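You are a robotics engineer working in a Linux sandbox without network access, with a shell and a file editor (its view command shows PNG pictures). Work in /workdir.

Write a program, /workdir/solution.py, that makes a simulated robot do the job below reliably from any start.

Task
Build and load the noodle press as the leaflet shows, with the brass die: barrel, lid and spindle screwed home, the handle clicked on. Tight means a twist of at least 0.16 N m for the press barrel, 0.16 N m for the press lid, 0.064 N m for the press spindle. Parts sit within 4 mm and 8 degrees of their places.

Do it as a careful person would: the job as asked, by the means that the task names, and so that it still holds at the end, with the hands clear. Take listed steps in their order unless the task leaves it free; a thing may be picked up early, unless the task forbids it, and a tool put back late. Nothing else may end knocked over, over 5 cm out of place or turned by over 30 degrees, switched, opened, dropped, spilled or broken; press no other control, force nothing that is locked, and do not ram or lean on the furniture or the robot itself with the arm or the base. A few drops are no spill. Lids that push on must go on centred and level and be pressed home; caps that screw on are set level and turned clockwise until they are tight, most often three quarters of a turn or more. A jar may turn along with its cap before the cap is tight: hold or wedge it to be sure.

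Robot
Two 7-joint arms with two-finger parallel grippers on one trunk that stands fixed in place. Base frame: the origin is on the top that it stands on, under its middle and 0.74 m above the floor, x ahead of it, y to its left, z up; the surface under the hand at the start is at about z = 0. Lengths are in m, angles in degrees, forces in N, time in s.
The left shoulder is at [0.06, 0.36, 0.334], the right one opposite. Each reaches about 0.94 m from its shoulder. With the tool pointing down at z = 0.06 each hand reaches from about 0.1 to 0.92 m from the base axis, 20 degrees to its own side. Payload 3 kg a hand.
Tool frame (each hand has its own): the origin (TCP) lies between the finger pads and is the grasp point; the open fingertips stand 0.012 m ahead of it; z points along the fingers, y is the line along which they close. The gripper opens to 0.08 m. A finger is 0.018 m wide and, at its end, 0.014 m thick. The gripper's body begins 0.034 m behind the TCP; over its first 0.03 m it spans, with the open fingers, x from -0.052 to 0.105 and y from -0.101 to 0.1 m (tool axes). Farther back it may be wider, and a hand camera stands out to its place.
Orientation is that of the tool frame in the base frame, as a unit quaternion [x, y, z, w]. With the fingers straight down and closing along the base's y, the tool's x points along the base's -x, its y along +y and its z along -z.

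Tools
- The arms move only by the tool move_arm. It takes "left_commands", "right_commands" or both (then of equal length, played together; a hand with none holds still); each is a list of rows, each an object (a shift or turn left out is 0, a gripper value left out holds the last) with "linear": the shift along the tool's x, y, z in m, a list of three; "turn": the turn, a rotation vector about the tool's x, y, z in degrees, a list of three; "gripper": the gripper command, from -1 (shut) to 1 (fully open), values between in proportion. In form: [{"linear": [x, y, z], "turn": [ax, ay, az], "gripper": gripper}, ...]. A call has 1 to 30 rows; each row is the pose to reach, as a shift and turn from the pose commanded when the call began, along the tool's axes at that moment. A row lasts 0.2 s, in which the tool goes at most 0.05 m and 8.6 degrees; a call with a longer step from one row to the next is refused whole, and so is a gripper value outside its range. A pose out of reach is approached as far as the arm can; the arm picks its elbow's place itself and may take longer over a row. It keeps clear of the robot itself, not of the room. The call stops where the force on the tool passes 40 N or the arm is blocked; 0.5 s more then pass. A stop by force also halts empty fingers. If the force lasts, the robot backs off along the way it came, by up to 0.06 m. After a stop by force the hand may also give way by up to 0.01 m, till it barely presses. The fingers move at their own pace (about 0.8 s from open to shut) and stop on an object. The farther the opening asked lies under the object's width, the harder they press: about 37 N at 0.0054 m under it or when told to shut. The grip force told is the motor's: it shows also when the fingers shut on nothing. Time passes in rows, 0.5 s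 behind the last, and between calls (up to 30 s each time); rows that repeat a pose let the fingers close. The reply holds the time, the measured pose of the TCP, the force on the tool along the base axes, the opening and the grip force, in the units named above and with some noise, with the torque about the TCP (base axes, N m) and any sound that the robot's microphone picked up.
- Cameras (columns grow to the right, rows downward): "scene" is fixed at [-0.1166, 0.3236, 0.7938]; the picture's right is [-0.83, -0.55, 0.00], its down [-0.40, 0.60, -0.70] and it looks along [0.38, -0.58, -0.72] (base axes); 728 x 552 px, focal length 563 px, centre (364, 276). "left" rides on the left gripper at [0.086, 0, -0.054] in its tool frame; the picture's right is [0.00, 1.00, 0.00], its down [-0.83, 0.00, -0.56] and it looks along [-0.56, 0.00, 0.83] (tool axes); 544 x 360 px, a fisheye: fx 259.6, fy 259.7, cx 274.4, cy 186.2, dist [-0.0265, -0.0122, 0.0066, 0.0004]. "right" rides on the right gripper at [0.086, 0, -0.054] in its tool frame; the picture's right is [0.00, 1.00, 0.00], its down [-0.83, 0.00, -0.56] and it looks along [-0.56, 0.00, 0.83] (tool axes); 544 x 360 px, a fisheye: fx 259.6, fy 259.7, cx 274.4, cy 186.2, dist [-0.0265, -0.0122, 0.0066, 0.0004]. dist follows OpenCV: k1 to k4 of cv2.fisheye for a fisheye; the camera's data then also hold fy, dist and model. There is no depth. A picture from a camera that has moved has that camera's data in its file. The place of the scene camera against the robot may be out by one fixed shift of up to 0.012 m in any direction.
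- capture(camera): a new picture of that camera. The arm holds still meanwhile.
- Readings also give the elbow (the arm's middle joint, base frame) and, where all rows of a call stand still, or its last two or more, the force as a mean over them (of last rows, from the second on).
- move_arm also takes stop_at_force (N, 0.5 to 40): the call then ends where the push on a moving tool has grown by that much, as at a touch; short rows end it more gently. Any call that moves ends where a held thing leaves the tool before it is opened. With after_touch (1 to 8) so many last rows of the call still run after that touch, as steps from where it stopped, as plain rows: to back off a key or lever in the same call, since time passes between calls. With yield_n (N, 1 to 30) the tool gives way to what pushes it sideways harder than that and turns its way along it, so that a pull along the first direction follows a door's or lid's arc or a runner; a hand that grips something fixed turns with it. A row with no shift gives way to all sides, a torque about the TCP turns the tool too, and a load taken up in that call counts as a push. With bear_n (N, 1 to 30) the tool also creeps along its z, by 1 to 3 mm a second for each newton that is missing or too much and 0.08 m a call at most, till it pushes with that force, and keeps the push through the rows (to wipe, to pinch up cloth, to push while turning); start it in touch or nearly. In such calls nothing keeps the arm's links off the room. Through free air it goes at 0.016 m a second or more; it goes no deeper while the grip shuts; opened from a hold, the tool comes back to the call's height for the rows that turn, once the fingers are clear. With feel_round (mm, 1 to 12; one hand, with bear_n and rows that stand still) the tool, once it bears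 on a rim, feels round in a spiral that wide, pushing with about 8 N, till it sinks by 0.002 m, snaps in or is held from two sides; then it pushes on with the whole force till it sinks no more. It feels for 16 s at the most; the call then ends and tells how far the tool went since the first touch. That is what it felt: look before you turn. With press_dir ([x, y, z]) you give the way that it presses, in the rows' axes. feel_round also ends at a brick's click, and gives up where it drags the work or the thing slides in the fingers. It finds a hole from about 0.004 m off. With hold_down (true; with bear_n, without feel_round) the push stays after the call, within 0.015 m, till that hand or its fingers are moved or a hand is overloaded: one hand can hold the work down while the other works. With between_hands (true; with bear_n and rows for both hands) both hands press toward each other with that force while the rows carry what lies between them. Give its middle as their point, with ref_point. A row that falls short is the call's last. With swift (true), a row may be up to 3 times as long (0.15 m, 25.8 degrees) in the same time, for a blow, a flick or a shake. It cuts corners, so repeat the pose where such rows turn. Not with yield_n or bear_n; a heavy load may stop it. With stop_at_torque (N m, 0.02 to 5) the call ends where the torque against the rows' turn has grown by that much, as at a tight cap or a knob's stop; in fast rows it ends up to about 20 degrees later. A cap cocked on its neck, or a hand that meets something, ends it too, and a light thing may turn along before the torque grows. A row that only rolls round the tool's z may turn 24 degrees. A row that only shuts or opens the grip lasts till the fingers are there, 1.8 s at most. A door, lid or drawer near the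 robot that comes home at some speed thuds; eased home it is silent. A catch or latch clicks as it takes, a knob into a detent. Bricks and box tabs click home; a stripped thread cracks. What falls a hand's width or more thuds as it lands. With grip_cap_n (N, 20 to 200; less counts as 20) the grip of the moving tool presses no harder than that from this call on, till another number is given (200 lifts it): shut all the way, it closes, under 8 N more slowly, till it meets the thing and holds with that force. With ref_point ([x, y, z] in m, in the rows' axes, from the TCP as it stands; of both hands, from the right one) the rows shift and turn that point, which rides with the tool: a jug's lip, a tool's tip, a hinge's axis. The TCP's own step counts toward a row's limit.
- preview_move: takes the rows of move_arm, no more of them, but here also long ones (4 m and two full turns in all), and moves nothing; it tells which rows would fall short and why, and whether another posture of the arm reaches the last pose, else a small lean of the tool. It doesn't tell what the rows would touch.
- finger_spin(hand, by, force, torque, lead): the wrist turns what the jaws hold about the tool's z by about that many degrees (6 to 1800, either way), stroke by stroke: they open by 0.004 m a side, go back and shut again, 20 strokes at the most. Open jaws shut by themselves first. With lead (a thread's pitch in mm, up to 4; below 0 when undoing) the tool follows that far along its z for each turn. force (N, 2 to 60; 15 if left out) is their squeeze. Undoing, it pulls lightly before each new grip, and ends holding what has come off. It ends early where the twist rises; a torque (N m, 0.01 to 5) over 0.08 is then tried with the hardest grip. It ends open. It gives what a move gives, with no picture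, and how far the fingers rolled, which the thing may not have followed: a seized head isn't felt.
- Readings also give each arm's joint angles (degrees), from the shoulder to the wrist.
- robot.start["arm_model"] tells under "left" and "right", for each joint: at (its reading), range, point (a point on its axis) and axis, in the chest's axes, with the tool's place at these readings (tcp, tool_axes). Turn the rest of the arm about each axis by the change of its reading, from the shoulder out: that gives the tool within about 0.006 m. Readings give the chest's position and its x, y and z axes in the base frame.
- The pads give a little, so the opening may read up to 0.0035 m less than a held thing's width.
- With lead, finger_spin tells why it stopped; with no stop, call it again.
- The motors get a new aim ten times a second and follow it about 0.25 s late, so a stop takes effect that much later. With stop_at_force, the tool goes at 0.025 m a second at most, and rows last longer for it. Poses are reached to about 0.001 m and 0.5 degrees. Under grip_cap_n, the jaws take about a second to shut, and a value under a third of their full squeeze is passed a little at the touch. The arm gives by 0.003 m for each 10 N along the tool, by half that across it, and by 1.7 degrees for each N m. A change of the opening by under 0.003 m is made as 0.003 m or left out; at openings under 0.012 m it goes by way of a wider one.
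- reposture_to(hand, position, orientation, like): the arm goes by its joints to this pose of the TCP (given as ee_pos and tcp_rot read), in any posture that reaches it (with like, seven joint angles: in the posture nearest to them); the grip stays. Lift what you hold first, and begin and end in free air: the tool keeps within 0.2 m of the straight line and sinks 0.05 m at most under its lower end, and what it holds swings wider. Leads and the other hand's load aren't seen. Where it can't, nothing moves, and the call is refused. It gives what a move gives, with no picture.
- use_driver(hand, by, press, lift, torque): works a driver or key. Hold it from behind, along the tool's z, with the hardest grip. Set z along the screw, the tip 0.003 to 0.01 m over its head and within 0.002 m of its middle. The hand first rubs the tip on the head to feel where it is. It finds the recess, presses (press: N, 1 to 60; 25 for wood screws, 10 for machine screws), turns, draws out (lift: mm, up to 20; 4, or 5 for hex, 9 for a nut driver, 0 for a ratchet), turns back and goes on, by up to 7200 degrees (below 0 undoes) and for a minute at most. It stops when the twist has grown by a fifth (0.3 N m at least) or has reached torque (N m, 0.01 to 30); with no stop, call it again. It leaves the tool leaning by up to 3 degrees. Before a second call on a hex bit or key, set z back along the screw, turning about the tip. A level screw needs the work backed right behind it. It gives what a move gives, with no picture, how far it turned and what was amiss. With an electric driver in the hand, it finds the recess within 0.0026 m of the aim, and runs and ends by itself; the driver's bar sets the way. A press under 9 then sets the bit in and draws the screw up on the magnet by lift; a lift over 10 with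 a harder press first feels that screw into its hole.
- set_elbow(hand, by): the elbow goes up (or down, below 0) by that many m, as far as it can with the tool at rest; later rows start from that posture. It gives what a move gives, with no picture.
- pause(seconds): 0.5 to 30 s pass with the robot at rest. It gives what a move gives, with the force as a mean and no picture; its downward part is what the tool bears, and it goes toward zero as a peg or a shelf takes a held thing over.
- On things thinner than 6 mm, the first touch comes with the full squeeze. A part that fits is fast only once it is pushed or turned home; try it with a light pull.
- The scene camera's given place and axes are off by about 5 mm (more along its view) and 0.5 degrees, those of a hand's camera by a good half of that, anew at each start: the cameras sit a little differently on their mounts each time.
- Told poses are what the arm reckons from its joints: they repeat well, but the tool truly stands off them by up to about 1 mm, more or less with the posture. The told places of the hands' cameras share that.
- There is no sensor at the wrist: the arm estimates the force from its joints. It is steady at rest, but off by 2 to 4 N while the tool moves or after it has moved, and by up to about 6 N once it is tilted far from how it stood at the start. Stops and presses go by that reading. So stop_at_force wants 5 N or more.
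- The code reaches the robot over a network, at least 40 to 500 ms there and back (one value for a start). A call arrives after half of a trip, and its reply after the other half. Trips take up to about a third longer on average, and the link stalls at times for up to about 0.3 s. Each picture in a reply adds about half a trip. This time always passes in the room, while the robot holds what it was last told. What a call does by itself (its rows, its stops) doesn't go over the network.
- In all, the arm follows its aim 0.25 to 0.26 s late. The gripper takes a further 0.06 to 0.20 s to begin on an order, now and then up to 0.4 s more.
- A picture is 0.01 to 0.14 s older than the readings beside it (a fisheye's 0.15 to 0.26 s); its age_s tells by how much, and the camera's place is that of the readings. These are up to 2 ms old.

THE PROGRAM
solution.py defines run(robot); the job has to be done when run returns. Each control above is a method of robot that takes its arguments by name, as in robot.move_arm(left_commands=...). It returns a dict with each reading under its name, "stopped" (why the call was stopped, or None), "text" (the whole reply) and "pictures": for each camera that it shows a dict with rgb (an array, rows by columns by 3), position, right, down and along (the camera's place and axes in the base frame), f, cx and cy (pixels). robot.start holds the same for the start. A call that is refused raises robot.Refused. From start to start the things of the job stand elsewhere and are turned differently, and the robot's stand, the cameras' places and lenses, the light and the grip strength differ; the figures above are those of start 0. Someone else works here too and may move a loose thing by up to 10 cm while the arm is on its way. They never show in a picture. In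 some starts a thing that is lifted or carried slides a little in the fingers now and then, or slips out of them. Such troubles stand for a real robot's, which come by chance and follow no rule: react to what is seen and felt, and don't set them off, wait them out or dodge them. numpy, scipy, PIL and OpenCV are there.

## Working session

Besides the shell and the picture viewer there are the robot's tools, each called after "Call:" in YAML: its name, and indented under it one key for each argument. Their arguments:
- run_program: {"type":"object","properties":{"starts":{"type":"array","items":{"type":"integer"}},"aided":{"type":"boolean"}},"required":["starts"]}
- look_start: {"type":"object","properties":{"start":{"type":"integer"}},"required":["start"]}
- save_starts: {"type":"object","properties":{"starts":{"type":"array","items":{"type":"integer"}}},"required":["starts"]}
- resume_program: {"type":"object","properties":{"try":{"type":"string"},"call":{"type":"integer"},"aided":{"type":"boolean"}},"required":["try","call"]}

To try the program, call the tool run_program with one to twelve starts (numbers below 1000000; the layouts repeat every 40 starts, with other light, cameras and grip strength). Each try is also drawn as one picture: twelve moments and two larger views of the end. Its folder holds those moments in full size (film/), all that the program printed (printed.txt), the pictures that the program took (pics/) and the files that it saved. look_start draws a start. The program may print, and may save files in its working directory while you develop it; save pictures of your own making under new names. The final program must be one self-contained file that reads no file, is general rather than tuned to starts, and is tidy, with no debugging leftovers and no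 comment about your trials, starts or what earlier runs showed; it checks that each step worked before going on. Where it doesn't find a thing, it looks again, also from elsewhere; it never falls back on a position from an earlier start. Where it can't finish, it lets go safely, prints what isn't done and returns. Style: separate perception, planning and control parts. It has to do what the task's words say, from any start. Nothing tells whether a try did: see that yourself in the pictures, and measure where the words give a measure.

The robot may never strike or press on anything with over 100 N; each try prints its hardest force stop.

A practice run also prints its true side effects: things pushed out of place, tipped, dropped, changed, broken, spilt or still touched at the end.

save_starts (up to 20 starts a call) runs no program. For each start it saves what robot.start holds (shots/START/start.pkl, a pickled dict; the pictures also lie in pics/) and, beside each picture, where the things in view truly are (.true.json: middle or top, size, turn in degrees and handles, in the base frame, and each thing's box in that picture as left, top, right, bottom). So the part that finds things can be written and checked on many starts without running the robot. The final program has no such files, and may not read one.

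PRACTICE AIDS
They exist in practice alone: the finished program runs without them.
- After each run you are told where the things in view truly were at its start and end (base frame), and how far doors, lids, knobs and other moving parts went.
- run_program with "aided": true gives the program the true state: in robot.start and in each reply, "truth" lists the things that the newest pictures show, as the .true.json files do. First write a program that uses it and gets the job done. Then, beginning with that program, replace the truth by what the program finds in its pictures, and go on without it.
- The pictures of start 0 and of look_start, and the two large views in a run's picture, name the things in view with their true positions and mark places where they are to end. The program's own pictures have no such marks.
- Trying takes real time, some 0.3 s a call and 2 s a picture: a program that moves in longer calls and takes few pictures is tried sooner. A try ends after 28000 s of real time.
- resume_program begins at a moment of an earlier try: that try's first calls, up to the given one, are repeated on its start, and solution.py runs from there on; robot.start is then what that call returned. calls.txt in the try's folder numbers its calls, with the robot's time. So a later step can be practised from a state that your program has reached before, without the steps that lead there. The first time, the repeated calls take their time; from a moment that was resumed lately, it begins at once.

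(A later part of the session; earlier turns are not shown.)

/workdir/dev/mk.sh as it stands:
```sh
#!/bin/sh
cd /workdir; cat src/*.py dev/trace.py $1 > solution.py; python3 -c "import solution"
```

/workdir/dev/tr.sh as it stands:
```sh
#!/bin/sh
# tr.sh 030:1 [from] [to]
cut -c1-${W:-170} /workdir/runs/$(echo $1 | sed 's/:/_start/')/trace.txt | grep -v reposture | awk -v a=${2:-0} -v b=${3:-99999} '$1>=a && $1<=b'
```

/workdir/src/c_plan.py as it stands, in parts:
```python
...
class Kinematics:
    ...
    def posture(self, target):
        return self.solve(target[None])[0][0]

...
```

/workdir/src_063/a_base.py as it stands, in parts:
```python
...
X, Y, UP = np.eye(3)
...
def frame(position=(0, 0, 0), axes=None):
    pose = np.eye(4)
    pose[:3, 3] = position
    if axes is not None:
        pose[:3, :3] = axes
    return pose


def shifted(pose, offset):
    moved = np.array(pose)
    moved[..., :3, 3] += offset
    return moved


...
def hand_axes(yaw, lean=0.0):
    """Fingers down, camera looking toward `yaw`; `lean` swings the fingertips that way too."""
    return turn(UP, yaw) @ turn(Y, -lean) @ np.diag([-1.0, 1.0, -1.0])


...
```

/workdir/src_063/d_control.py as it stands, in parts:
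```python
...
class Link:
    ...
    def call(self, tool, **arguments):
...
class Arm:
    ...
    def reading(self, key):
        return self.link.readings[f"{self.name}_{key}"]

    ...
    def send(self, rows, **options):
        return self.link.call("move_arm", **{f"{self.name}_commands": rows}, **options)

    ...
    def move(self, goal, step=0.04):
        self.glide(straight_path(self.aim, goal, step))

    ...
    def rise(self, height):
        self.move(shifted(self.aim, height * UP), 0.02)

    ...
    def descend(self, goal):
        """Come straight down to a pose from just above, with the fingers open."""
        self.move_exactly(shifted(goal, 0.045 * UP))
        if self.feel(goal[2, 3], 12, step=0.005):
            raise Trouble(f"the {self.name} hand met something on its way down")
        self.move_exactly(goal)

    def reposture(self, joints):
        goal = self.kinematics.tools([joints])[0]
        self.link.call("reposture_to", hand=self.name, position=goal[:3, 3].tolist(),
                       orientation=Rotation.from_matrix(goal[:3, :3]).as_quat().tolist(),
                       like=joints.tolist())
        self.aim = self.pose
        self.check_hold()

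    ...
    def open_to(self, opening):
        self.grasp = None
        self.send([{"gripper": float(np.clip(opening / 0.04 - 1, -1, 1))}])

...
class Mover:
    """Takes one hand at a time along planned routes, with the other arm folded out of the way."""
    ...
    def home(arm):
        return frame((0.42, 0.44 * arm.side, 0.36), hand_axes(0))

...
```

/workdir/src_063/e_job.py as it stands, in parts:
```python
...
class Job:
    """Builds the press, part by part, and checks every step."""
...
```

```bash
cd /workdir && W=170 dev/tr.sh 065:93 420 620 | grep -v "elbow"; W=170 dev/tr.sh 065:93 785 870 | grep -v elbow
```

```text
 440.4    move_arm stopped in row 1 (right hand): the held thing left the tool; the commanded   
 440.4   soft 0.034 3.9 True 0.0026
 442.1    move_arm stopped in row 2 (right hand): the held thing left the tool; the commanded   
 446.2 TROUBLE the dough slipped out of the fingers
 446.2 RECOVER dough [0.394, 0.239, 0.07]
 453.5 TROUBLE the dough slipped out of the fingers
 453.5 RECOVER dough [0.394, 0.24, 0.09]
 477.7  see 30 saucer 0.78 True err [-0.2, 0.4, -0.5] tilt 0/0
 477.7  see 30 saucer 0.12 True err [-0.2, 0.4, -0.5] tilt 0/0
 477.7  see 30 dough 0.37 True err [-0.3, 0.4, 0.0] tilt 0/0
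 477.7  plan dough right press lean 0->0 open 0.058 cost 1.5 cpu 0.4
 483.4  see 31 saucer 0.12 True err [0.3, 1.2, -0.5] tilt 0/0
 483.4  see 31 dough 0.40 True err [-1.0, 1.9, 0.0] tilt 0/0
 508.6    move_arm stopped in row 1 (right hand): the held thing left the tool; the commanded   
 508.6   soft 0.0363 1.1 True 0.0029
 516.1  slide 33 0.32 [-3.7, 0.0, 4.4] 4.7 deg err [-0.1, 0.7, 0.7] tilt 5/6 (before err [-0.1, -0.5, 5.2] tilt 0/6)
 535.9 TROUBLE the dough slipped out of the fingers
 535.9 RECOVER dough [0.311, -0.058, 0.173]
 559.9  see 35 saucer 0.14 True err [-1.8, -1.8, -0.5] tilt 0/0
 559.9  see 35 dough 0.08 True err [47.5, 21.5, -81.0] tilt 0/0
 559.9  plan dough NONE
 559.9  shove dough right top [360.5, -34.0, 75.0] [86.6, 50.0, 0.0] lean 35 swing 0 cpu 14.5
 582.9  see 36 saucer 0.00 False err [-1.8, -1.8, -0.5] tilt 0/0
 582.9  see 36 dough 0.05 False err [-35.1, -60.7, -81.0] tilt 0/0
 594.4  see 38 piston 0.66 True err [-0.9, -0.5, 0.0] tilt 0/0
 594.4  see 38 saucer 0.86 True err [-0.8, -0.5, -0.5] tilt 0/0
 594.4  see 38 dough 0.01 False err [33.8, -11.3, -81.0] tilt 0/0
 608.3  on_press 40 0.00/0.11 moved [0.0, 0.0, 0.0] 0.0 deg err [3.8, 0.1, 0.0] tilt 0/0 gap 0.0799 
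 608.3  on_press 40 0.14/0.15 moved [0.2, -3.0, 1.7] 5.9 deg err [4.8, 0.1, 71.2] tilt 6/0 gap 0.0799 
 608.3  loaded True
 608.3  plan dough left press lean 0->0 open 0.058 cost 4.5 cpu 0.4
 788.5  on_press 65 0.00/0.37 moved [0.0, 0.0, 0.0] 0.0 deg err [3.8, 0.1, 0.0] tilt 0/0 gap 0.0677 
 788.5  on_press 65 0.21/0.30 moved [0.9, -2.8, 2.4] 6.5 deg err [4.2, -0.2, 70.4] tilt 7/0 gap 0.0677 
 788.5  loaded True
 788.5 TROUBLE the dough keeps turning up elsewhere
 788.5 RECOVER dough [0.287, -0.054, 0.296]
 804.9  on_press 67 0.00/0.38 moved [0.0, 0.0, 0.0] 0.0 deg err [3.8, 0.1, 0.0] tilt 0/0 gap 0.0799 
 804.9  on_press 67 0.21/0.30 moved [1.1, -2.8, 1.1] 5.3 deg err [3.2, -0.2, 71.8] tilt 5/0 gap 0.0799 
 804.9  loaded True
 811.4  loaded True
 811.4 FIT piston
 811.4  plan piston left press lean 0->0 open 0.062 cost 1.5 cpu 0.4
 816.8  see 69 piston 0.78 True err [1.0, 1.5, 0.0] tilt 0/0
 831.5  gripped 70 0.61/1.00 moved [-0.1, 0.0, 0.0] 0.0 deg err [0.5, 1.3, 0.0] tilt 0/0 gap 0.0429 
 838.9  slide 71 0.64 [0.4, 0.0, -0.2] 0.1 deg err [0.5, 0.7, -0.1] tilt 0/0 (before err [0.4, 0.3, -0.3] tilt 0/0)
 847.0   feel False to 0.1667 at [311.0, -58.6, 167.2] part z 0.1445 [1.0, 0.0, -1.5]
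 850.6  on_press 72 0.68/0.91 moved [0.0, -0.0, 0.3] 0.0 deg err [0.8, 0.1, -0.3] tilt 0/0 gap 0.0558 
 850.6 FIT lid
 850.6  plan lid left press lean 0->0 open 0.076 cost 2.3 cpu 0.3
 856.2  see 73 lid 0.47 True err [1.8, 1.8, -0.5] tilt 0/0
 869.0  gripped 74 0.54/1.00 moved [0.0, -0.0, 0.0] 0.0 deg err [2.0, 1.7, -0.5] tilt 0/0 gap 0.0584 
```

```bash
cd /workdir && W=190 dev/tr.sh 065:6 200 440 | grep -v "elbow"; W=190 dev/tr.sh 065:6 850 990 | grep -v elbow
```

```text
 201.7  on_press 21 0.72/0.96 moved [-0.0, 0.0, -0.2] 0.0 deg err [0.9, 0.4, 0.2] tilt 0/0 gap 0.0562 
 201.7 FIT barrel
 201.7  plan barrel right press lean 45->48 open 0.069 cost 2.9 cpu 0.9
 221.9  see 22 barrel 0.31 True err [-0.6, 1.9, -0.3] tilt 93/93
 221.9  plan barrel right press lean 15->78 open 0.069 cost 2.9 cpu 0.4
 228.9  see 23 barrel 0.35 True err [-1.1, 2.5, -0.3] tilt 93/93
 240.7  gripped 24 0.34/1.00 moved [0.0, 0.0, -0.0] 0.0 deg err [-1.2, 2.4, -0.3] tilt 93/93 gap 0.0502 
 251.4  slide 25 0.31 [1.1, 0.0, -0.5] 0.2 deg err [-0.7, 0.9, -0.8] tilt 0/4 (before err [-0.6, 0.9, -2.0] tilt 0/4)
 260.5   feel True to 0.1032 at [311.7, -109.6, 114.1] part z 0.0717 [1.0, -1.9, 3.2]
 269.7  leaning 26 0.49 1.1 deg err [0.6, 1.2, -2.2] tilt 1/0
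 302.0    finger_spin   310.0
 303.1   spin right False [310.0, -110.1, 140.3]
 331.1    finger_spin   310.0
 332.2   spin right False [309.7, -109.9, 137.1]
 353.6    finger_spin the force on the tool passed its limit at 40 N (the readings are from after  64.0
 354.9   spin right False [309.8, -110.3, 136.6]
 358.9 TROUBLE the barrel does not get tight
 358.9 RECOVER barrel [0.309, -0.11, 0.187]
 373.5  on_press 28 0.49/0.99 moved [2.0, -0.5, 2.2] 2.1 deg err [0.7, -0.5, -2.2] tilt 2/0 gap 0.0798 
 373.5  on_press 28 0.32/0.96 moved [-0.1, 0.6, 13.9] 3.4 deg err [0.7, -1.6, 5.1] tilt 3/0 gap 0.0798 
 377.5  leaning 29 0.53 1.2 deg err [0.7, 1.3, -2.3] tilt 1/0
 402.9    finger_spin the twist at the wrist rose to the torque asked for  1.0
 403.9   spin right True [309.6, -110.0, 134.7]
 407.3  on_press 30 0.44/0.99 moved [-0.0, 0.0, -0.7] 0.0 deg err [0.9, 0.4, 0.7] tilt 0/0 gap 0.0679 
 407.3 FIT dough
 407.3  plan dough right press lean 0->0 open 0.058 cost 1.5 cpu 0.4
 412.8  see 31 saucer 0.13 True err [-0.2, -0.1, -0.5] tilt 0/0
 412.8  see 31 dough 0.40 True err [-0.1, -0.1, 0.0] tilt 0/0
 851.0  see 51 handle 0.71 True err [2.5, 0.3, -0.5] tilt 0/0 yaw 15/-165.0
 863.2  gripped 52 0.34/1.00 moved [-0.9, 0.0, -0.2] 0.0 deg err [3.4, 1.7, -0.5] tilt 0/0 yaw 15/-165.0 gap 0.0250 
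 874.0  slide 53 0.58 [-0.0, 0.0, 0.1] 0.4 deg err [-0.2, -1.8, -0.0] tilt 0/0 yaw -90/90.0 (before err [-0.2, -1.7, 0.1] tilt 0/0 yaw -90/90.0)
 881.7   feel True to 0.2659 at [310.5, -111.1, 272.2] part z 0.2543 [-0.2, 0.9, 2.5]
 901.5  on_press 54 0.46/0.85 moved [-0.0, 0.0, -1.2] 0.4 deg err [-0.1, 0.4, 0.7] tilt 0/0 yaw -90/90.0 gap 0.0252 
 907.9    move_arm stopped in row 18 (left hand): the force on the tool changed by as much as  snap 
 907.9   feel True to 0.2500 at [310.3, -109.3, 268.6]  [-0.8, -0.2, 1.5]
 911.6   feel False to 0.2746 at [310.3, -109.1, 268.7]  [-0.7, -1.6, -5.8]
 916.2 TROUBLE the handle did not click on
 916.2 RECOVER handle [0.31, -0.109, 0.319]
 928.7  on_press 56 0.71/0.90 moved [0.1, 0.1, -0.8] 0.7 deg err [1.1, 0.4, 1.3] tilt 0/0 yaw 91/91.0 gap 0.0580 
 928.7  on_press 56 0.71/0.90 moved [0.1, 0.0, 13.2] 0.7 deg err [1.1, 0.4, 1.3] tilt 0/0 yaw 91/91.0 gap 0.0580 
 946.2  on_press 57 0.57/0.85 moved [0.0, -0.0, -0.1] 0.3 deg err [0.9, 0.4, 1.4] tilt 0/0 yaw 90/91.0 gap 0.0250 
 952.2   feel True to 0.2498 at [310.7, -109.8, 268.6]  [-2.1, 1.9, 2.1]
 955.5   feel True to 0.2746 at [310.6, -109.6, 268.6]  [-1.7, 1.5, 0.7]
 960.0  on_press 58 0.64/0.87 moved [-0.0, -0.0, -1.1] 0.7 deg err [0.9, 0.4, 1.6] tilt 0/0 yaw 91/91.0 gap 0.0421 
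 972.8 END
```

```bash
cd /workdir && cat > dev/st1.py <<'EOF'
import glob,re,sys,numpy as np,collections
good=collections.defaultdict(list); bad=collections.defaultdict(list)
for f in sorted(glob.glob('runs/*/trace.txt')):
    run=f.split('/')[1]
    if int(run[:3])<int(sys.argv[1]): continue
    for l in open(f):
        m=re.match(r'\s*([\d.]+)\s+see (\d+) (\w+) ([\d.]+) (True|False) err \[(.*?)\]',l)
        if m:
            e=np.linalg.norm(eval(m[6])); (good if e<10 else bad)[m[3]].append((float(m[4]),run[:3]+':'+run[9:],m[2]))
for n in good:
    g=sorted(good[n]); b=sorted(bad[n])[::-1]
    print(n,len(g),'low true',[ '%.2f %s/%s'%x for x in g[:5]],'p10 %.2f'%g[len(g)//10][0]); print('    high false',['%.2f %s/%s'%x for x in b[:5]])
EOF
python3 dev/st1.py 46; for r in 065:43 065:53 065:86; do W=150 dev/tr.sh $r | awk '/FIT spindle/{f=1} /FIT handle/{f=0} f' | grep "feel\|orbit\|hanging"; echo; done
```

```text
die 74 low true ['0.38 047:58/21', '0.39 047:58/22', '0.60 050:7/18', '0.61 056:7/18', '0.62 046:17/18'] p10 0.66
    high false ['0.00 046:10/25']
barrel 99 low true ['0.11 047:41/31', '0.18 047:41/34', '0.18 047:41/35', '0.21 048:4/65', '0.21 050:48/30'] p10 0.24
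    high false ['0.29 047:41/29', '0.23 048:4/26', '0.19 048:4/56', '0.15 048:4/53', '0.13 048:4/60']
dough 57 low true ['0.29 047:41/42', '0.30 047:58/51', '0.35 047:45/38', '0.36 047:41/43', '0.36 047:58/52'] p10 0.37
    high false ['0.21 065:93/61', '0.20 065:93/51', '0.16 065:93/56', '0.13 065:93/41', '0.11 065:93/46']
piston 69 low true ['0.50 050:6/31', '0.51 065:6/35', '0.51 065:6/39', '0.51 065:86/31', '0.60 047:53/55'] p10 0.67
    high false ['0.02 047:53/45']
lid 67 low true ['0.00 047:58/68', '0.13 047:58/75', '0.35 048:43/39', '0.36 065:43/40', '0.39 046:17/34'] p10 0.40
    high false ['0.46 046:18/34']
spindle 114 low true ['0.13 050:48/61', '0.15 050:48/59', '0.16 047:41/79', '0.16 047:41/80', '0.19 047:53/77'] p10 0.24
    high false ['0.44 050:13/70', '0.41 050:13/73', '0.41 050:13/59', '0.39 050:13/62', '0.38 050:13/85']
handle 186 low true ['0.41 063:48/70', '0.43 059:48/11', '0.47 058:48/10', '0.48 060:48/34', '0.48 060:48/40'] p10 0.50
    high false ['0.08 058:48/126', '0.07 058:48/70', '0.07 058:48/42', '0.07 058:48/154', '0.07 047:45/154']
block 132 low true ['0.00 047:41/80', '0.00 047:58/98', '0.00 050:13/52', '0.08 056:13/39', '0.08 056:13/40'] p10 0.09
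    high false ['0.04 050:13/85', '0.04 050:13/70', '0.04 050:13/59', '0.03 050:13/62']
saucer 42 low true ['0.00 065:93/36', '0.00 065:93/41', '0.00 065:93/46', '0.00 065:93/51', '0.00 065:93/56'] p10 0.00
    high false []
 673.8  hanging 47 0.51/1.00 moved [-5.2, 0.6, -0.2] 3.7 deg err [1.6, 0.4, 0.5] tilt 4/1 yaw 105/16.0 gap 0.0196 (before err [-0.4, 0.7, 0.4] tilt 0/
 678.8   feel True to 0.2531 at [311.2, -59.7, 259.0] part z 0.1790 [0.8, -1.0, -0.3]
 685.3   orbit [315.3, -58.1, 179.0] [-2.9, -0.3, 4.2]
 687.6   feel False to 0.2650 at [312.6, -60.2, 263.7] part z 0.1837 [-0.3, 1.3, -0.8]
 697.5  hanging 48 0.49/1.00 moved [-5.5, 0.8, -0.3] 4.0 deg err [1.1, -0.0, -0.5] tilt 2/2 yaw 105/15.0 gap 0.0196 (before err [-0.9, 0.2, -0.5] tilt
 702.8   feel True to 0.2531 at [310.5, -59.7, 259.1] part z 0.1793 [-4.2, -0.4, 1.1]
 709.2   orbit [315.2, -57.6, 177.7] [-2.3, 4.8, 3.6]
 711.3   feel True to 0.2636 at [309.9, -60.1, 257.6] part z 0.1777 [0.0, 2.6, -0.5]

 651.8  hanging 48 0.48/1.00 moved [-3.2, 2.2, -0.1] 2.8 deg err [0.7, 0.8, 0.2] tilt 3/0 yaw 105/14.0 gap 0.0194 (before err [-0.7, 0.3, 0.2] tilt 0/
 658.0   feel True to 0.2529 at [310.2, -58.9, 259.0] part z 0.1792 [-0.2, -1.1, 2.7]
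 664.4   orbit [313.4, -57.9, 179.1] [-1.5, -0.6, 3.9]
 666.6   feel False to 0.2649 at [312.0, -59.5, 263.9] part z 0.1841 [-1.2, -1.2, -0.2]
 676.2  hanging 49 0.40/1.00 moved [3.5, 2.7, -0.1] 3.2 deg err [-1.1, 1.4, -0.1] tilt 4/2 yaw 105/15.0 gap 0.0194 (before err [-0.1, 0.1, -0.2] tilt 
 681.5   feel True to 0.2530 at [311.4, -58.0, 259.9] part z 0.1801 [-1.1, -1.7, 1.0]
 687.9   orbit [308.1, -58.0, 177.8] [-2.3, -4.2, 3.9]
 689.6   feel True to 0.2636 at [310.9, -59.4, 257.7] part z 0.1779 [-1.3, -5.7, 0.9]

 573.1  hanging 41 0.50/1.00 moved [-3.1, -0.9, -0.1] 2.3 deg err [1.6, -0.8, 0.4] tilt 3/1 yaw 90/0.0 gap 0.0197 (before err [0.7, 0.0, 0.3] tilt 1/1
 578.5   feel True to 0.2527 at [310.7, -109.7, 259.8] part z 0.1803 [-1.1, 1.6, 3.5]
 584.9   orbit [315.6, -110.4, 180.1] [-0.7, 2.1, 4.7]
 587.1   feel False to 0.2656 at [311.7, -109.7, 264.7] part z 0.1852 [0.0, -0.5, -0.9]
 596.5  hanging 42 0.44/1.00 moved [-2.7, -0.0, -0.1] 1.9 deg err [1.7, -0.3, 0.3] tilt 0/3 yaw 90/0.0 gap 0.0194 (before err [0.9, 0.2, 0.3] tilt 2/3
 602.6   feel True to 0.2525 at [311.0, -110.3, 258.7] part z 0.1792 [-3.1, -0.6, 3.4]
 609.0   orbit [312.7, -110.0, 177.5] [0.4, 2.9, 4.5]
 610.7   feel True to 0.2630 at [309.1, -109.8, 257.0] part z 0.1775 [0.3, 0.5, 1.6]
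```

```bash
cd /workdir && ls runs/065_start93 | head; grep -n "" runs/065_start93/calls.txt | awk -F'[ :]+' '1' | sed -n 1,3p | cut -c1-200; awk '{t=$0} /t *=? *4[1-5][0-9]\./ || / 4[1-5][0-9]\.[0-9]/' runs/065_start93/calls.txt | cut -c1-150 | head -40; grep -h " soft " runs/05[4-9]*/trace.txt runs/06*/trace.txt | awk '{print $3,$4,$5,$6}' | sort | uniq -c
```

```text
calls.txt
film
film.png
log.pkl
pics
printed.txt
solution.py
trace.txt
1:1 0.9 s move_arm
2:2 2.9 s move_arm
3:3 4.0 s move_arm
151 411.7 s move_arm
152 412.8 s move_arm
153 413.2 s capture
154 414.0 s preview_move
155 415.6 s move_arm
156 417.3 s move_arm
157 419.0 s move_arm
158 422.1 s move_arm
159 423.8 s move_arm
160 425.1 s move_arm
161 431.0 s move_arm
162 432.3 s move_arm
163 433.5 s move_arm
164 434.8 s move_arm
165 436.2 s move_arm
166 437.5 s move_arm
167 439.0 s move_arm
168 440.4 s move_arm
169 440.8 s capture
170 442.1 s move_arm
171 443.4 s pause
172 444.8 s pause
173 446.2 s pause
174 447.6 s pause
175 449.3 s move_arm
176 450.7 s pause
177 452.1 s pause
178 453.5 s pause
179 454.9 s pause
180 456.3 s pause
181 457.7 s pause
182 459.2 s pause
      1 0.0337 4.3 True 0.0026
      1 0.034 3.9 True 0.0026
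      1 0.0356 1.8 True 0.0026
      1 0.0363 1.1 True 0.0026
      1 0.0363 1.1 True 0.0029
      1 0.0364 1.5 True 0.0026
      1 0.0365 1.5 True 0.0026
      1 0.0365 2.2 True 0.0026
      1 0.0368 1.2 True 0.0026
      1 0.037 1.4 True 0.0026
      1 0.037 1.6 True 0.0026
      1 0.037 1.9 True 0.0026
      1 0.0371 1.6 True 0.0026
      1 0.0373 1.1 True 0.0026
      1 0.0374 1.4 True 0.0026
      1 0.0374 1.5 True 0.0026
```

```bash
cd /workdir && grep " soft " runs/0[45]*/trace.txt runs/06*/trace.txt | sed 's/runs\///; s/_start/:/; s/\/trace.txt://' | awk '{printf "%s %s/%s; ", $1,$4,$5} END{print ""}' | fold -w 200; ls dev; for r in runs/05[1-5]_*; do echo $r; head -c 1500 $r/printed.txt; done 2>/dev/null | head -90 | cut -c1-200
```

```text
041:10 0.0367/1.6; 041:11 0.0364/0.7; 041:12 0.0372/0.7; 041:2 0.0371/1.6; 041:4 0.0367/1.3; 041:5 0.0375/1.6; 041:6 0.0367/1.0; 041:8 0.0344/3.9; 044:11 0.0364/1.5; 044:12 0.0372/1.3; 044:141432.7 1.
1/; 044:15 0.037/0.8; 045:11 0.0364/1.2; 045:12 0.0372/0.8; 045:13 0.037/1.9; 045:14 0.0375/0.7; 045:15 0.037/0.6; 046:1 0.0369/1.2; 046:10 0.0369/1.4; 046:16 0.0358/2.2; 046:17 0.0368/1.1; 046:18 0.0
365/1.3; 046:3 0.0372/1.8; 046:5 0.036/1.1; 047:41 0.0369/1.0; 047:41 0.0372/1.2; 047:45 0.037/1.4; 047:45 0.0368/1.7; 047:53 0.0369/1.0; 047:53 0.0372/1.3; 047:58 0.0336/4.3; 047:58 0.0366/1.2; 048:0
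 0.0359/2.1; 048:2 0.0367/1.1; 048:43 0.0374/0.9; 048:57 0.0371/1.2; 049:4 0.0367/0.6; 049:53 0.0369/2.0; 050:13 0.0356/1.6; 050:19 0.0371/1.2; 050:44 0.037/1.2; 050:45 0.037/1.8; 050:47 0.0374/1.6; 0
50:48 0.0363/1.7; 050:49 0.037/0.9; 050:6 0.0364/1.2; 050:7 0.0338/1.7; 050:8 0.0365/1.1; 050:84 0.0366/1.2; 050:9 0.0372/1.2; 056:13 0.037/1.9; 056:48 0.0363/1.1; 056:7 0.037/1.6; 065:43 0.0374/1.4; 
065:53 0.0365/1.5; 065:6 0.0364/1.5; 065:80 0.0365/2.2; 065:81 0.037/1.4; 065:82 0.0371/1.6; 065:83 0.0374/1.5; 065:84 0.0337/4.3; 065:85 0.0368/1.2; 065:86 0.0356/1.8; 065:87 0.0373/1.1; 065:93 0.034
/3.9; 065:93 0.0363/1.1; 
base0.py
c1.py
c2.py
c3.py
c4.py
collect1.py
crop.py
ed.py
env.py
fit0.py
h1.py
h2.py
h3.py
h4.py
kin.py
lay.py
lib.py
logs.py
mk.sh
p1.py
p2.py
p3.py
p4.py
p5.py
p6.py
q1.py
q10.py
q11.py
q12.py
q13.py
q14.py
q15.py
q16.py
q17.py
q2.py
q3.py
q4.py
q5.py
q6.py
q7.py
q8.py
q9.py
r1.py
r10.py
r11.py
r11.sh
r2.py
r3.py
r4.py
r5.py
r6.py
r7.py
r8.py
r9.py
reg.py
resume.json
rig.py
s1.py
s2.py
s3.py
s4.py
s5.py
s6.py
s7.py
show.py
st1.py
sum.sh
t1.py
t2.py
t3.py
t4.py
t5.py
tr.sh
trace.py
vt.py
x_drop.py
x_look.py
x_loop.py
x_near.py
x_probe.py
x_resume.py
x_soft.py
runs/051_start7
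right [0.432  0.3204 0.0615] 0.0576
ask 0.04600 gap 0.0456 force 0.0  
ask 0.03900 gap 0.0389 force 0.5  
ask 0.04600 gap 0.0458 force 0.1  
ask 0.03875 gap 0.0389 force 0.7  
ask 0.04600 gap 0.0461 force 0.1  
ask 0.03850 gap 0.0382 force 0.7  stopped in row 1 (right hand): the held thing left
ask 0.04600 gap 0.0463 force 0.1  
ask 0.03825 gap 0.0384 force 0.7  
ask 0.04600 gap 0.0466 force 0.1  
ask 0.03800 gap 0.0372 force 1.4  stopped in row 1 (right hand): the held thing left
ask 0.04600 gap 0.0463 force 0.0  
ask 0.03775 gap 0.0377 force 0.9  stopped in row 1 (right hand): the held thing left
ask 0.04600 gap 0.0456 force 0.1  
ask 0.03750 gap 0.0374 force 0.1  stopped in row 1 (right hand): the held thing left
ask 0.04600 gap 0.0463 force 0.0  
ask 0.03725 gap 0.0374 force 0.3  
ask 0.04600 gap 0.0466 force 0.0  
ask 0.03700 gap 0.0367 force 1.1  stopped in row 1 (right hand): the held thing left
ask 0.04600 gap 0.0456 force 0.1  
ask 0.03675 gap 0.0370 force 0.4  
ask 0.04600 gap 0.0458 force 0.0  
ask 0.03650 gap 0.0365 force 0.0  
ask 0.04600 gap 0.0456 force 0.1  
ask 0.03625 gap 0.0343 force 1.9  
ask 0.03430 gap 0.0346 force 0.8  
  holds True 0.0346 0.8
runs/052_start7
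right [0.432  0.3204 0.0615] 0.0576 [-0.96 -0.26  0.01]
ask 0.04600 gap 0.0456 force 0.0   [('centre', [0.432, 0.32, 0.034]), ('size', [0.041, 0.041, 0.06]), ('yaw', 101.0), ('tilt', 0)]
[{'name': 'rice dough roll', 'centre': [0.432, 0.32, 0.034], 'size': [0.041, 0.041, 0.06], 'yaw': 101.0, 'tilt': 0, 'foot_top_z': [0.004, 0.064]}]
ask 0.03900 gap 0.0389 force 0.4   [('centre', [0.432, 0.32, 0.034]), ('size', [0.041, 0.041, 0.06]), ('yaw', 101.0), ('tilt', 0)]
ask 0.04600 gap 0.0458 force 0.0   [('centre', [0.432, 0.32, 0.034]), ('size', [0.041, 0.041, 0.06]), ('yaw', 101.0), ('tilt', 0)]
ask 0.03875 gap 0.0348 force 19.4   [('centre', [0.433, 0.317, 0.034]), ('size', [0.041, 0.041, 0.06]), ('yaw', 89.0), ('tilt', 0)]
ask 0.04600 gap 0.0456 force 0.0   [('centre', [0.433, 0.317, 0.034]), ('size', [0.041, 0.041, 0.06]), ('yaw', 89.0), ('tilt', 0)]
ask 0.03850 gap 0.0386 force 0.1   [('centre', [0.433, 0.317, 0.034]), ('size', [0.041, 0.041, 0.06]), ('yaw', 89.0), ('tilt', 0)]
ask 0.04600 gap 0.0456 force 0.0   [('centre', [0.433, 0.317, 0.034]), ('size', [0.041, 0.041, 0.06]), ('yaw', 89.0), ('tilt', 0)]
ask 0.03825 gap 0.0379 force 0.2   [('centre', [0.433, 0.317, 0.034]), ('size', [0.041, 0.041, 0.06]), ('yaw', 89.0), ('tilt', 0)]
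ask 0.04600 gap 0.0458 force 0.0   [('centre', [0.433, 0.317, 0.034]), ('size', [0.041, 0.041, 0.06]), ('yaw', 89.0), ('tilt', 0)]
ask 0.03800 gap 0.0379 force 0.6   [('centre', [0.433, 0.317, 0.034]), ('size', [0.041, 0.041, 0.06]), ('yaw', 89.0),runs/053_start7
ask 0.04600 t 470.2 gap 0.0456 force 0.0   [[0.432, 0.32, 0.034], 101.0, 0] [0.432  0.3204 0.0614]
spin t 476.7 gap 0.0319 force 0.1   [[0.435, 0.309, 0.034], 94.0, 1] [0.4312 0.3205 0.0618]
time_s: 476.7
left_ee_pos: [-0.0494, 0.9274, 0.3588]
left_tcp_rot: [-0.302, 0.953, 0.016, 0.022]
left_force: [-2.6, -0.9, 0.9]
left_mean force: [-2.52, -0.93, 0.98]
left_moment: [0.1, -0.3, -0.16]
left_finger_gap: 0.0799
left_finger_force: 0.0
left_joint angles: [0.0, -29.8, -90.1, 110.0, -29.9, 69.
pause t 478.3 gap 0.0319 force 0.1   [[0.435, 0.309, 0.034], 94.0, 1] [0.4312 0.3205 0.0618]
pause t 479.9 gap 0.0319 force 0.0   [[0.435, 0.309, 0.034], 94.0, 1] [0.4312 0.3205 0.0618]
spin t 504.4 gap 0.0000 force 6.8  the grip shut on nothing [[0.462, 0.326, 0.02], -112.0, 77] [0.4321 0.3198 0.0594]
time_s: 504.4
left_ee_pos: [-0.0494, 0.9274, 0.3588]
left_tcp_rot: [-0.302, 0.953, 0.016, 0.022]
left_force: [-2.5, -0.8, 1.0]
left_mean force: [-2.38, -0.91, 0.94]
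left_moment: [0.08, -0.3, -0.16]
left_finger_gap: 0.0799
left_finger_force: 0.0
left_joint angles: [0.0, -29.8, -90.1, 110.0, -29.8, 69
pause t 506.0 gap 0.0000 force 6.5   [[0.462, 0.326, 0.02], -112.0, 77] [0.4321 0.3198 0.0594]
pause t 507.7 gap 0.0000 force 6.4   [[0.462, 0.326, 0.02], -112.0, 77] [0.4321 0.3198 0.0594]
runs/054_start0
runs/054_start1
runs/054_start2
runs/054_start44
runs/054_start58
runs/054_start7
runs/055_start13
stopped in row 13 (right hand): the arm was blocked (forearm on something outside); the commanded pose is now the measured one
{'left_ee_pos': [-0.0485, 0.9269, 0.3587], 'left_joint angles': [-0.1, -30.0, -89.8, 110.1, -29.9, 69.9, -44.9], 'left_elbow': [-0.0979, 0.442, 0.608], 'right_ee_pos': [0.4438, -0.2694, 0.0245], 'righ
```

```bash
cd /workdir && cat dev/x_soft.py; ls runs/054_start7; for s in 0 1 2 44 58 7; do echo "-- $s"; cut -c1-150 runs/054_start$s/trace.txt | grep -v "repost\|see \|press\|elbow" | tail -22; done | head -120; diff <(sed -n '/def grip_softly/,/def orbit/p' src_050/d_control.py) <(sed -n '/def grip_softly/,/def orbit/p' src/d_control.py)
```

```text
def run(robot):
    J=_J['job']=Job(robot); L,R=J.arms
    def dough(r): 
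        t=[t for t in r.get('truth') or [] if 'roll' in t['name']]; return t[0] if t else None
    t=dough(robot.start)
    if t is None: print('unseen'); return
    for a in J.arms: a.open_to(.058); a.rise(max(.36-a.aim[2,3],0))
    arm=L; R.reposture(R.kinematics.posture(Mover.home(R))); R.reposture(R.PARKED)
    log=open('soft.txt','w')
    def say(*a): print(*a,file=log,flush=True)
    def look():
        return dough(robot.capture(camera=arm.name))
    def go(o):
        r=arm.send([{"gripper": float(np.clip(o / 0.04 - 1, -1, 1))}]); return r
    for yaw in (-90,-30,-150):
        c=np.array(t['centre']); tool=frame((c[0],c[1],0.0615),hand_axes(yaw))
        if yaw==-90: arm.reposture(arm.kinematics.posture(shifted(tool,.25*UP)))
        arm.move(shifted(tool,.06*UP)); arm.descend(tool)
        say('yaw',yaw,'dough',t['yaw'],'rel15',(t['yaw']-yaw)%30,'rel45',(t['yaw']-yaw)%45)
        line=''
        for opening in np.arange(0.039,0.035,-0.00025):
            go(0.046); r=go(opening); g0,f0=arm.gap,arm.reading('finger_force'); fs=[]
            for k in range(2): J.link.call('pause',seconds=0.5); fs.append(arm.reading('finger_force'))
            line+='  %.2f%s:%.1f/%.1f>%.1f/%.1f'%(opening*1000,'L'*bool(r['stopped']),g0*1000,f0,arm.gap*1000,np.mean(fs))
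            if np.mean(fs)>=0.75 and arm.gap<0.0378: break
        say(line)
        go(arm.gap); t1=look()
        arm.rise(.04); arm.move(shifted(arm.aim,(0,0,.1))); arm.move(shifted(tool,.02*UP)); t2=look()
        say('  shift',_r(np.array(t1['centre'])-c,1000,0),t1['yaw']-t['yaw'],'lifted',_r(np.array(t2['centre'])-t1['centre'],1000,0),t2['tilt'],arm.gap,arm.reading('finger_force'))
        arm.move(shifted(tool,.001*UP),.005); arm.open_to(.058); arm.rise(.06); t=look()
calls.txt
film
film.png
pics
printed.txt
soft.txt
solution.py
trace.txt
-- 0
-- 1
-- 2
-- 44
-- 58
-- 7
1,2c1,2
<     def grip_softly(self, width):
<         """Take hold of something that dents.
---
>     def grip_softly(self, width, squeeze):
>         """Take hold of something that dents, asking for no more than this squeeze.
7c7
<         for opening in np.arange(width - 0.001, width - 0.006, -0.00025):
---
>         for opening in np.arange(width - 0.001, width - squeeze, -0.00025):
10c10
<             if 0.001 < opening - self.gap < 0.0028:
---
>             if 0.0007 < opening - self.gap < 0.0028 and self.gap < width - 0.002:
13a14
>         self.open_to(width + 0.006)
```

```bash
cd /workdir && for s in 0 1 2 44 58 7; do echo "-- $s"; cat runs/054_start$s/soft.txt | cut -c1-330; done; cat runs/053_start7/solution.py | tail -25
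```

```text
-- 0
yaw -90 dough 111.0 rel15 21.0 rel45 21.0
  39.00:38.9/0.1>39.2/0.6  38.75:37.0/2.5>39.7/0.1  38.50:36.7/2.0>39.7/0.0  38.25:36.7/1.4>36.7/0.8
  shift [1.0, 0.0, 0.0] 1.0 lifted [-1.0, -1.0, 20.0] 1 0.0367 1.0
yaw -30 dough 111.0 rel15 21.0 rel45 6.0
  39.00:38.6/0.2>38.9/0.3  38.75:38.6/0.5>38.9/0.9  38.50:36.7/1.7>36.7/1.4
  shift [1.0, 0.0, 0.0] 3.0 lifted [0.0, 0.0, 19.0] 0 0.0367 0.9
yaw -150 dough 115.0 rel15 25.0 rel45 40.0
  39.00:38.9/0.5>38.9/0.3  38.75:38.3/0.1>38.3/0.3  38.50:38.6/0.9>38.6/0.4  38.25:36.7/2.3>39.4/0.1  38.00:36.7/1.2>36.5/1.4
  shift [0.0, 0.0, 0.0] 0.0 lifted [0.0, 0.0, 20.0] 0 0.0365 1.5
-- 1
yaw -90 dough 103.0 rel15 13.0 rel45 13.0
  39.00:39.1/0.7>39.1/0.4  38.75:36.9/1.5>39.9/0.1  38.50:36.9/1.5>36.9/0.8
  shift [0.0, 1.0, 0.0] 0.0 lifted [0.0, 0.0, 20.0] 0 0.0369 1.2
yaw -30 dough 103.0 rel15 13.0 rel45 43.0
  39.00:39.1/0.5>39.1/0.7  38.75:37.6/2.5>37.2/1.2
  shift [0.0, 0.0, 0.0] 1.0 lifted [0.0, 0.0, 18.0] 2 0.0372 1.5
yaw -150 dough 105.0 rel15 15.0 rel45 30.0
  39.00:37.6/2.4>37.2/1.5
  shift [0.0, -1.0, 0.0] 0.0 lifted [0.0, 0.0, 20.0] 1 0.0372 1.5
-- 2
yaw -90 dough 114.0 rel15 24.0 rel45 24.0
  39.00:39.0/0.3>39.0/0.4  38.75:37.4/2.8>37.1/1.1
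  shift [0.0, 0.0, 0.0] 0.0 lifted [0.0, -1.0, 20.0] 2 0.0371 1.4
yaw -30 dough 113.0 rel15 23.0 rel45 8.0
  39.00:39.4/0.6>39.4/1.1  38.75:39.8/0.1>39.8/0.1  38.50:36.7/0.9>36.7/1.4
  shift [0.0, 0.0, 0.0] 0.0 lifted [0.0, 0.0, 20.0] 0 0.0367 1.2
yaw -150 dough 113.0 rel15 23.0 rel45 38.0
  39.00:38.6/0.0>38.6/0.6  38.75:39.0/0.3>39.0/0.4  38.50:37.1/1.2>37.1/1.4
  shift [0.0, 0.0, 0.0] 0.0 lifted [0.0, 0.0, 20.0] 0 0.0371 1.3
-- 44
yaw -90 dough 68.0 rel15 8.0 rel45 23.0
  39.00:39.1/0.6>39.1/0.2  38.75:39.8/0.1>39.8/0.1  38.50:36.5/1.9>39.6/0.1  38.25:37.0/2.6>36.5/1.9
  shift [0.0, -1.0, 0.0] 0.0 lifted [0.0, 1.0, 20.0] 1 0.0365 1.2
yaw -30 dough 68.0 rel15 8.0 rel45 8.0
  39.00:39.9/0.0>39.9/0.1  38.75:38.9/0.0>38.9/0.2  38.50:38.9/0.0>38.9/0.1  38.25:37.9/0.6>37.9/0.5  38.00:38.1/0.2>38.1/0.5  37.75:36.0/1.3>36.0/1.4
  shift [-1.0, 0.0, 0.0] 7.0 lifted [-1.0, 1.0, 19.0] 3 0.036 1.6
yaw -150 dough 75.0 rel15 15.0 rel45 0.0
  39.00:39.1/0.4>39.1/0.2  38.75:37.0/1.3>37.0/1.0
  shift [0.0, 0.0, 0.0] 0.0 lifted [1.0, 2.0, 19.0] 5 0.037 1.2
-- 58
yaw -90 dough 59.0 rel15 29.0 rel45 14.0
  39.00:39.1/0.2>39.1/0.7  38.75:39.8/0.0>39.8/0.1  38.50:36.8/1.4>39.8/0.1  38.25:36.6/1.3>36.6/1.6
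  shift [0.0, 0.0, 0.0] 0.0 lifted [0.0, 0.0, 19.0] 1 0.0366 1.3
yaw -30 dough 59.0 rel15 29.0 rel45 44.0
  39.00:38.6/0.3>38.6/0.4  38.75:38.9/0.4>38.9/0.6  38.50:37.0/1.1>37.0/1.6
  shift [0.0, 0.0, 0.0] 0.0 lifted [0.0, 1.0, 20.0] 0 0.037 1.5
yaw -150 dough 59.0 rel15 29.0 rel45 29.0
  39.00:39.1/1.3>39.1/0.7  38.75:37.3/1.3>37.3/1.8
  shift [0.0, 1.0, 0.0] 0.0 lifted [0.0, -1.0, 20.0] 0 0.0373 1.2
-- 7
yaw -90 dough 101.0 rel15 11.0 rel45 11.0
  39.00:39.1/0.4>39.1/0.3  38.75:37.2/2.0>37.0/1.4
  shift [0.0, 0.0, 0.0] 0.0 lifted [0.0, 0.0, 20.0] 0 0.037 1.0
yaw -30 dough 101.0 rel15 11.0 rel45 41.0
  39.00:39.1/0.9>39.1/0.3  38.75:37.2/1.3>37.2/1.3
  shift [1.0, -1.0, 0.0] 3.0 lifted [1.0, 0.0, 18.0] 1 0.0372 0.9
yaw -150 dough 105.0 rel15 15.0 rel45 30.0
  39.00:37.7/3.0>37.4/1.4
  shift [0.0, 0.0, 0.0] 0.0 lifted [1.0, 0.0, 20.0] 1 0.0372 1.5
_wrap(Arm,'feel',None,lambda s,r,h,f,**k:_t('  feel',r,'to %.4f at'%h,_r(s.pose[:3,3]),'part z %.4f'%(s.pose@s.grasp.in_hand)[2,3] if s.grasp else '',_r(s.reading('force'),1)) if r or f!=12 else None)
_wrap(Arm,'grip_softly',None,lambda s,r,w:_t('  soft',s.gap,s.reading('finger_force')))
_wrap(Arm,'grip',None,lambda s,r,w:_t('  grip',r,s.gap,s.reading('finger_force'),_r(s.pose[:3,3]),_r(s.reading('force'),1)) if not r else None)
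_wrap(Arm,'orbit',None,lambda s,r,*a:_t('  orbit',_r((s.pose@s.grasp.in_hand)[:3,3]),_r(s.reading('force'),1)))
_wrap(Arm,'spin',None,lambda s,r,*a:_t('  spin',s.name,r,_r(s.pose[:3,3])))
_Tr=Trouble.__init__
Trouble.__init__=lambda s,m:(_Tr(s,m),_t('TROUBLE',m[:140]))[0]
def run(robot):
    _J['job']=Job(robot)
    try: _J['job'].run()
    finally:
        _t('END'); pickle.dump(_LOG,open('log.pkl','wb'))
def run(robot):
    J=_J['job']=Job(robot); arm=J.arms[1]
    if abs(J.arms[0].pose[2,3]-0.045)<0.03: arm=J.arms[0]
    width=PARTS['dough'].width
    def show(tag,r):
        t=[t for t in robot.capture(camera=arm.name)['truth'] if 'roll' in t['name']]
        print(tag,'t %.1f gap %.4f force %.1f  %s'%(r['time_s'],arm.gap,arm.reading('finger_force'),(r['stopped'] or '')[:150]),[(v) for k,v in t[0].items() if k in('centre','yaw','tilt')] if t else '',np.round(arm.pose[:3,3],4))
    def go(o,**k): show('ask %.5f'%o,arm.send([{"gripper": float(np.clip(o / 0.04 - 1, -1, 1))}],**k))
    go(0.046)
    r=J.link.call('finger_spin',hand=arm.name,by=-6,force=2,lead=-1); show('spin',r); print(r['text'][:300])
    for k in range(2): show('pause',J.link.call('pause',seconds=0.5))
    r=J.link.call('finger_spin',hand=arm.name,by=-200,force=2,lead=-1); show('spin',r); print(r['text'][:300])
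    for k in range(2): show('pause',J.link.call('pause',seconds=0.5))
```

```bash
cd /workdir && cat > dev/x_soft2.py <<'EOF'
def run(robot):
    J=_J['job']=Job(robot); L,R=J.arms
    def dough(r): 
        t=[t for t in r.get('truth') or [] if 'roll' in t['name']]; return t[0] if t else None
    t=dough(robot.start)
    if t is None: print('unseen'); return
    for a in J.arms: a.open_to(.058); a.rise(max(.36-a.aim[2,3],0))
    arm=L; R.reposture(R.kinematics.posture(Mover.home(R))); R.reposture(R.PARKED)
    log=open('soft.txt','w')
    def say(*a): print(*a,file=log,flush=True)
    def go(o): return arm.send([{"gripper": float(np.clip(o / 0.04 - 1, -1, 1))}])
    def st(r): return '%.1f/%.1f%s'%(arm.gap*1000,arm.reading('finger_force'),'L'*bool(r['stopped']))
    c=np.array(t['centre']); tool=frame((c[0],c[1],0.0615),hand_axes(-90))
    arm.reposture(arm.kinematics.posture(shifted(tool,.25*UP)))
    arm.move(shifted(tool,.06*UP)); arm.descend(tool)
    for k in range(40):
        v=k%4
        for opening in np.arange(0.03875,0.0373,-0.00025):
            go(0.046); r=go(opening)
            if 0.0007<opening-arm.gap: break
        else: say('none'); continue
        line='v%d ask %.2f %s'%(v,opening*1000,st(r))
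        cmd=[None,arm.gap,arm.gap+.0006,opening-.0006][v]
        if cmd: r=go(cmd); line+=' | %.1f %s'%(cmd*1000,st(r))
        r=J.link.call('pause',seconds=0.5); line+=' | '+st(r)
        r=arm.send([{'linear':[0,0,-.0002]},{}]); line+=' | '+st(r)
        r=J.link.call('pause',seconds=0.5); line+=' | '+st(r)
        say(line)
    go(.058); arm.aim=arm.pose; arm.rise(.06)
EOF
dev/mk.sh dev/x_soft2.py
```

```text
(no output)
```

Call:
run_program:
  starts: [84,93]
  aided: true

```text
start 84: the program ran to its end; ended at 608 s after 552 calls; force stops 0; side effects: none; picture: runs/066_start84/film.png
truly, at the start (base frame, m): brass vermicelli die middle [0.483, 0.097, 0.007], turned 103.0 degrees; rice dough roll middle [0.374, 0.306, 0.034], turned 68.0 degrees; press piston middle [0.301, -0.27, 0.012], turned -105.0 degrees; press barrel middle [0.432, -0.093, 0.027], turned 10.0 degrees; press lid middle [0.186, -0.018, 0.019], turned 55.0 degrees; press spindle middle [0.282, -0.142, 0.056], turned -105.0 degrees; press handle middle [0.385, -0.406, 0.012], turned -62.0 degrees; leaflet middle [0.646, -0.098, 0.133], turned -92.0 degrees; dough saucer middle [0.374, 0.306, 0.007], turned 68.0 degrees; steel ribbon die middle [0.26, 0.23, 0.007], turned -90.0 degrees
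truly, at the end (base frame, m): brass vermicelli die middle [0.483, 0.097, 0.007], turned 103.0 degrees; rice dough roll middle [0.373, 0.306, 0.034], turned 72.0 degrees; press piston middle [0.301, -0.27, 0.012], turned -105.0 degrees; press barrel middle [0.432, -0.093, 0.027], turned 10.0 degrees; press lid middle [0.186, -0.018, 0.019], turned 55.0 degrees; press spindle middle [0.282, -0.142, 0.056], turned -105.0 degrees; press handle middle [0.385, -0.406, 0.012], turned -62.0 degrees; dough saucer middle [0.374, 0.306, 0.007], turned 68.0 degrees; steel ribbon die middle [0.26, 0.23, 0.007], turned -90.0 degrees; inner cap middle [0.39, 0.485, 0.007], turned -90.0 degrees; gas knob middle [0.475, 0.48, 0.014], turned -135.0 degrees; brass inner crown middle [0.39, 0.565, 0.01], turned -90.0 degrees; gas knob middle [0.475, 0.555, 0.014], turned -55.0 degrees; ring cap middle [0.275, 0.6, 0.005], turned -90.0 degrees; wok ring middle [0.45, 0.7, 0.019], turned -65.0 degrees

start 93: the program ran to its end; ended at 660 s after 485 calls; force stops 0; side effects: np dough broken; picture: runs/066_start93/film.png
truly, at the start (base frame, m): brass vermicelli die middle [0.286, 0.091, 0.007], turned 99.0 degrees; rice dough roll middle [0.394, 0.238, 0.034], turned 93.0 degrees; press piston middle [0.442, 0.075, 0.012], turned 166.0 degrees; press barrel middle [0.411, -0.113, 0.027], turned 33.0 degrees; press lid middle [0.224, -0.275, 0.019], turned -35.0 degrees; press spindle middle [0.442, -0.246, 0.056], turned -66.0 degrees; press handle middle [0.249, -0.407, 0.012], turned 57.0 degrees; leaflet middle [0.656, -0.12, 0.133], turned -95.0 degrees; spindle block middle [0.442, -0.246, 0.015], turned 114.0 degrees
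truly, at the end (base frame, m): brass vermicelli die middle [0.286, 0.091, 0.007], turned 99.0 degrees; rice dough roll middle [0.393, 0.24, 0.034], turned 103.0 degrees; press piston middle [0.442, 0.075, 0.012], turned 166.0 degrees; press barrel middle [0.411, -0.113, 0.027], turned 33.0 degrees; press lid middle [0.224, -0.275, 0.019], turned -35.0 degrees; press spindle middle [0.442, -0.246, 0.056], turned -66.0 degrees; press handle middle [0.249, -0.407, 0.012], turned 57.0 degrees; dough saucer middle [0.394, 0.238, 0.007], turned 93.0 degrees; steel ribbon die middle [0.26, 0.18, 0.007], turned -90.0 degrees; inner cap middle [0.39, 0.435, 0.007], turned -90.0 degrees; gas knob middle [0.475, 0.43, 0.014], turned -135.0 degrees; brass inner crown middle [0.39, 0.515, 0.01], turned -90.0 degrees; gas knob middle [0.475, 0.505, 0.014], turned -55.0 degrees; ring cap middle [0.275, 0.55, 0.005], turned -90.0 degrees; wok ring middle [0.45, 0.65, 0.019], turned -65.0 degrees; leaflet middle [0.656, -0.12, 0.133], turned -95.0 degrees
```

```bash
cd /workdir && for s in 84 93; do echo "-- $s"; sort -s -k1,1 runs/066_start$s/soft.txt; done
```

```text
-- 84
none
none
none
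none
none
none
none
none
none
none
none
none
none
none
none
none
none
none
none
none
v0 ask 38.00 36.3/1.1 | 36.3/1.4 | 36.3/1.3 | 36.3/1.7
v0 ask 37.50 35.6/1.8 | 35.6/1.3 | 35.6/1.4 | 35.6/1.6
v0 ask 37.50 36.0/2.7 | 35.6/1.2 | 35.6/1.4 | 38.6/0.0
v0 ask 37.50 36.0/2.8 | 38.6/0.2 | 38.6/0.1 | 38.6/0.0
v0 ask 37.50 36.0/2.4 | 38.6/0.0 | 38.6/0.0 | 38.6/0.0
v0 ask 37.50 35.6/1.6 | 38.6/0.0 | 38.6/0.0 | 38.6/0.0
v1 ask 38.25 36.6/2.2 | 36.6 36.3/1.1 | 36.3/1.8 | 36.3/1.2 | 36.3/0.8
v1 ask 37.75 36.0/2.2 | 36.0 35.6/1.6 | 35.6/1.3 | 35.6/1.5 | 35.6/1.5
v1 ask 37.50 35.6/1.6 | 35.6 35.6/1.5 | 35.6/1.3 | 35.6/1.8 | 35.6/1.1
v1 ask 37.50 35.6/1.6 | 35.6 36.0/1.5 | 36.0/0.8 | 36.0/1.1 | 36.0/0.9
v1 ask 37.50 35.6/1.7 | 35.6 35.6/1.4 | 35.6/1.3 | 35.6/1.2 | 35.6/1.5
v2 ask 38.25 36.3/1.8 | 36.9 36.6/1.2L | 36.6/1.4 | 36.6/1.6 | 36.6/1.0
v2 ask 37.50 36.0/2.8 | 36.6 35.6/1.5 | 35.6/1.2 | 35.6/1.5 | 35.6/0.3
v2 ask 37.50 36.0/2.4 | 36.6 35.6/1.6 | 35.6/1.7 | 35.6/1.8 | 35.6/1.5
v2 ask 37.50 36.0/2.0 | 36.6 35.6/1.8 | 35.6/1.2 | 35.6/1.8 | 35.6/1.7
v3 ask 37.50 35.6/0.9 | 36.9 35.6/1.8 | 35.6/1.1 | 35.6/1.5 | 35.6/1.3
v3 ask 37.50 35.6/1.5 | 36.9 35.6/0.9 | 35.6/1.3 | 35.6/1.4 | 35.6/1.1
v3 ask 37.50 35.6/1.9 | 36.9 35.6/1.8 | 35.6/1.5 | 35.6/1.3 | 35.6/1.4
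v3 ask 37.50 35.6/2.0 | 36.9 38.6/0.0 | 38.6/0.2 | 38.6/0.0 | 38.6/0.0
v3 ask 37.50 35.6/1.3 | 36.9 35.6/1.7 | 35.6/1.7 | 35.6/1.3 | 35.6/1.2
-- 93
none
none
none
none
none
none
none
none
none
none
none
none
none
none
none
none
none
none
none
none
none
none
none
none
none
none
none
none
none
none
none
v0 ask 38.75 37.3/1.8 | 37.3/1.2 | 37.3/1.0 | 37.3/1.3
v0 ask 38.50 33.3/16.6 | 38.3/0.7 | 38.3/0.4 | 38.3/0.4
v0 ask 37.50 35.6/2.4 | 38.6/0.2 | 38.6/0.2 | 38.6/0.4
v1 ask 38.25 37.0/2.4 | 37.0 37.0/1.8 | 37.0/1.6 | 37.0/1.9 | 37.0/1.5
v1 ask 37.50 35.6/1.6 | 35.6 35.3/1.1L | 35.3/1.4 | 35.3/1.5 | 35.3/1.9
v1 ask 37.50 35.6/1.6 | 35.6 35.3/0.1 | 35.3/0.5 | 35.3/0.3 | 35.3/0.0
v2 ask 38.75 37.3/0.9 | 37.9 37.3/1.3 | 37.3/1.8 | 37.3/1.7 | 37.3/1.7
v3 ask 38.75 37.3/1.4 | 38.1 37.3/1.1 | 37.3/1.3 | 37.3/1.1 | 37.3/0.9
v3 ask 37.50 35.6/1.2 | 36.9 38.6/0.1 | 38.6/0.1 | 38.6/0.2 | 38.6/0.1
```

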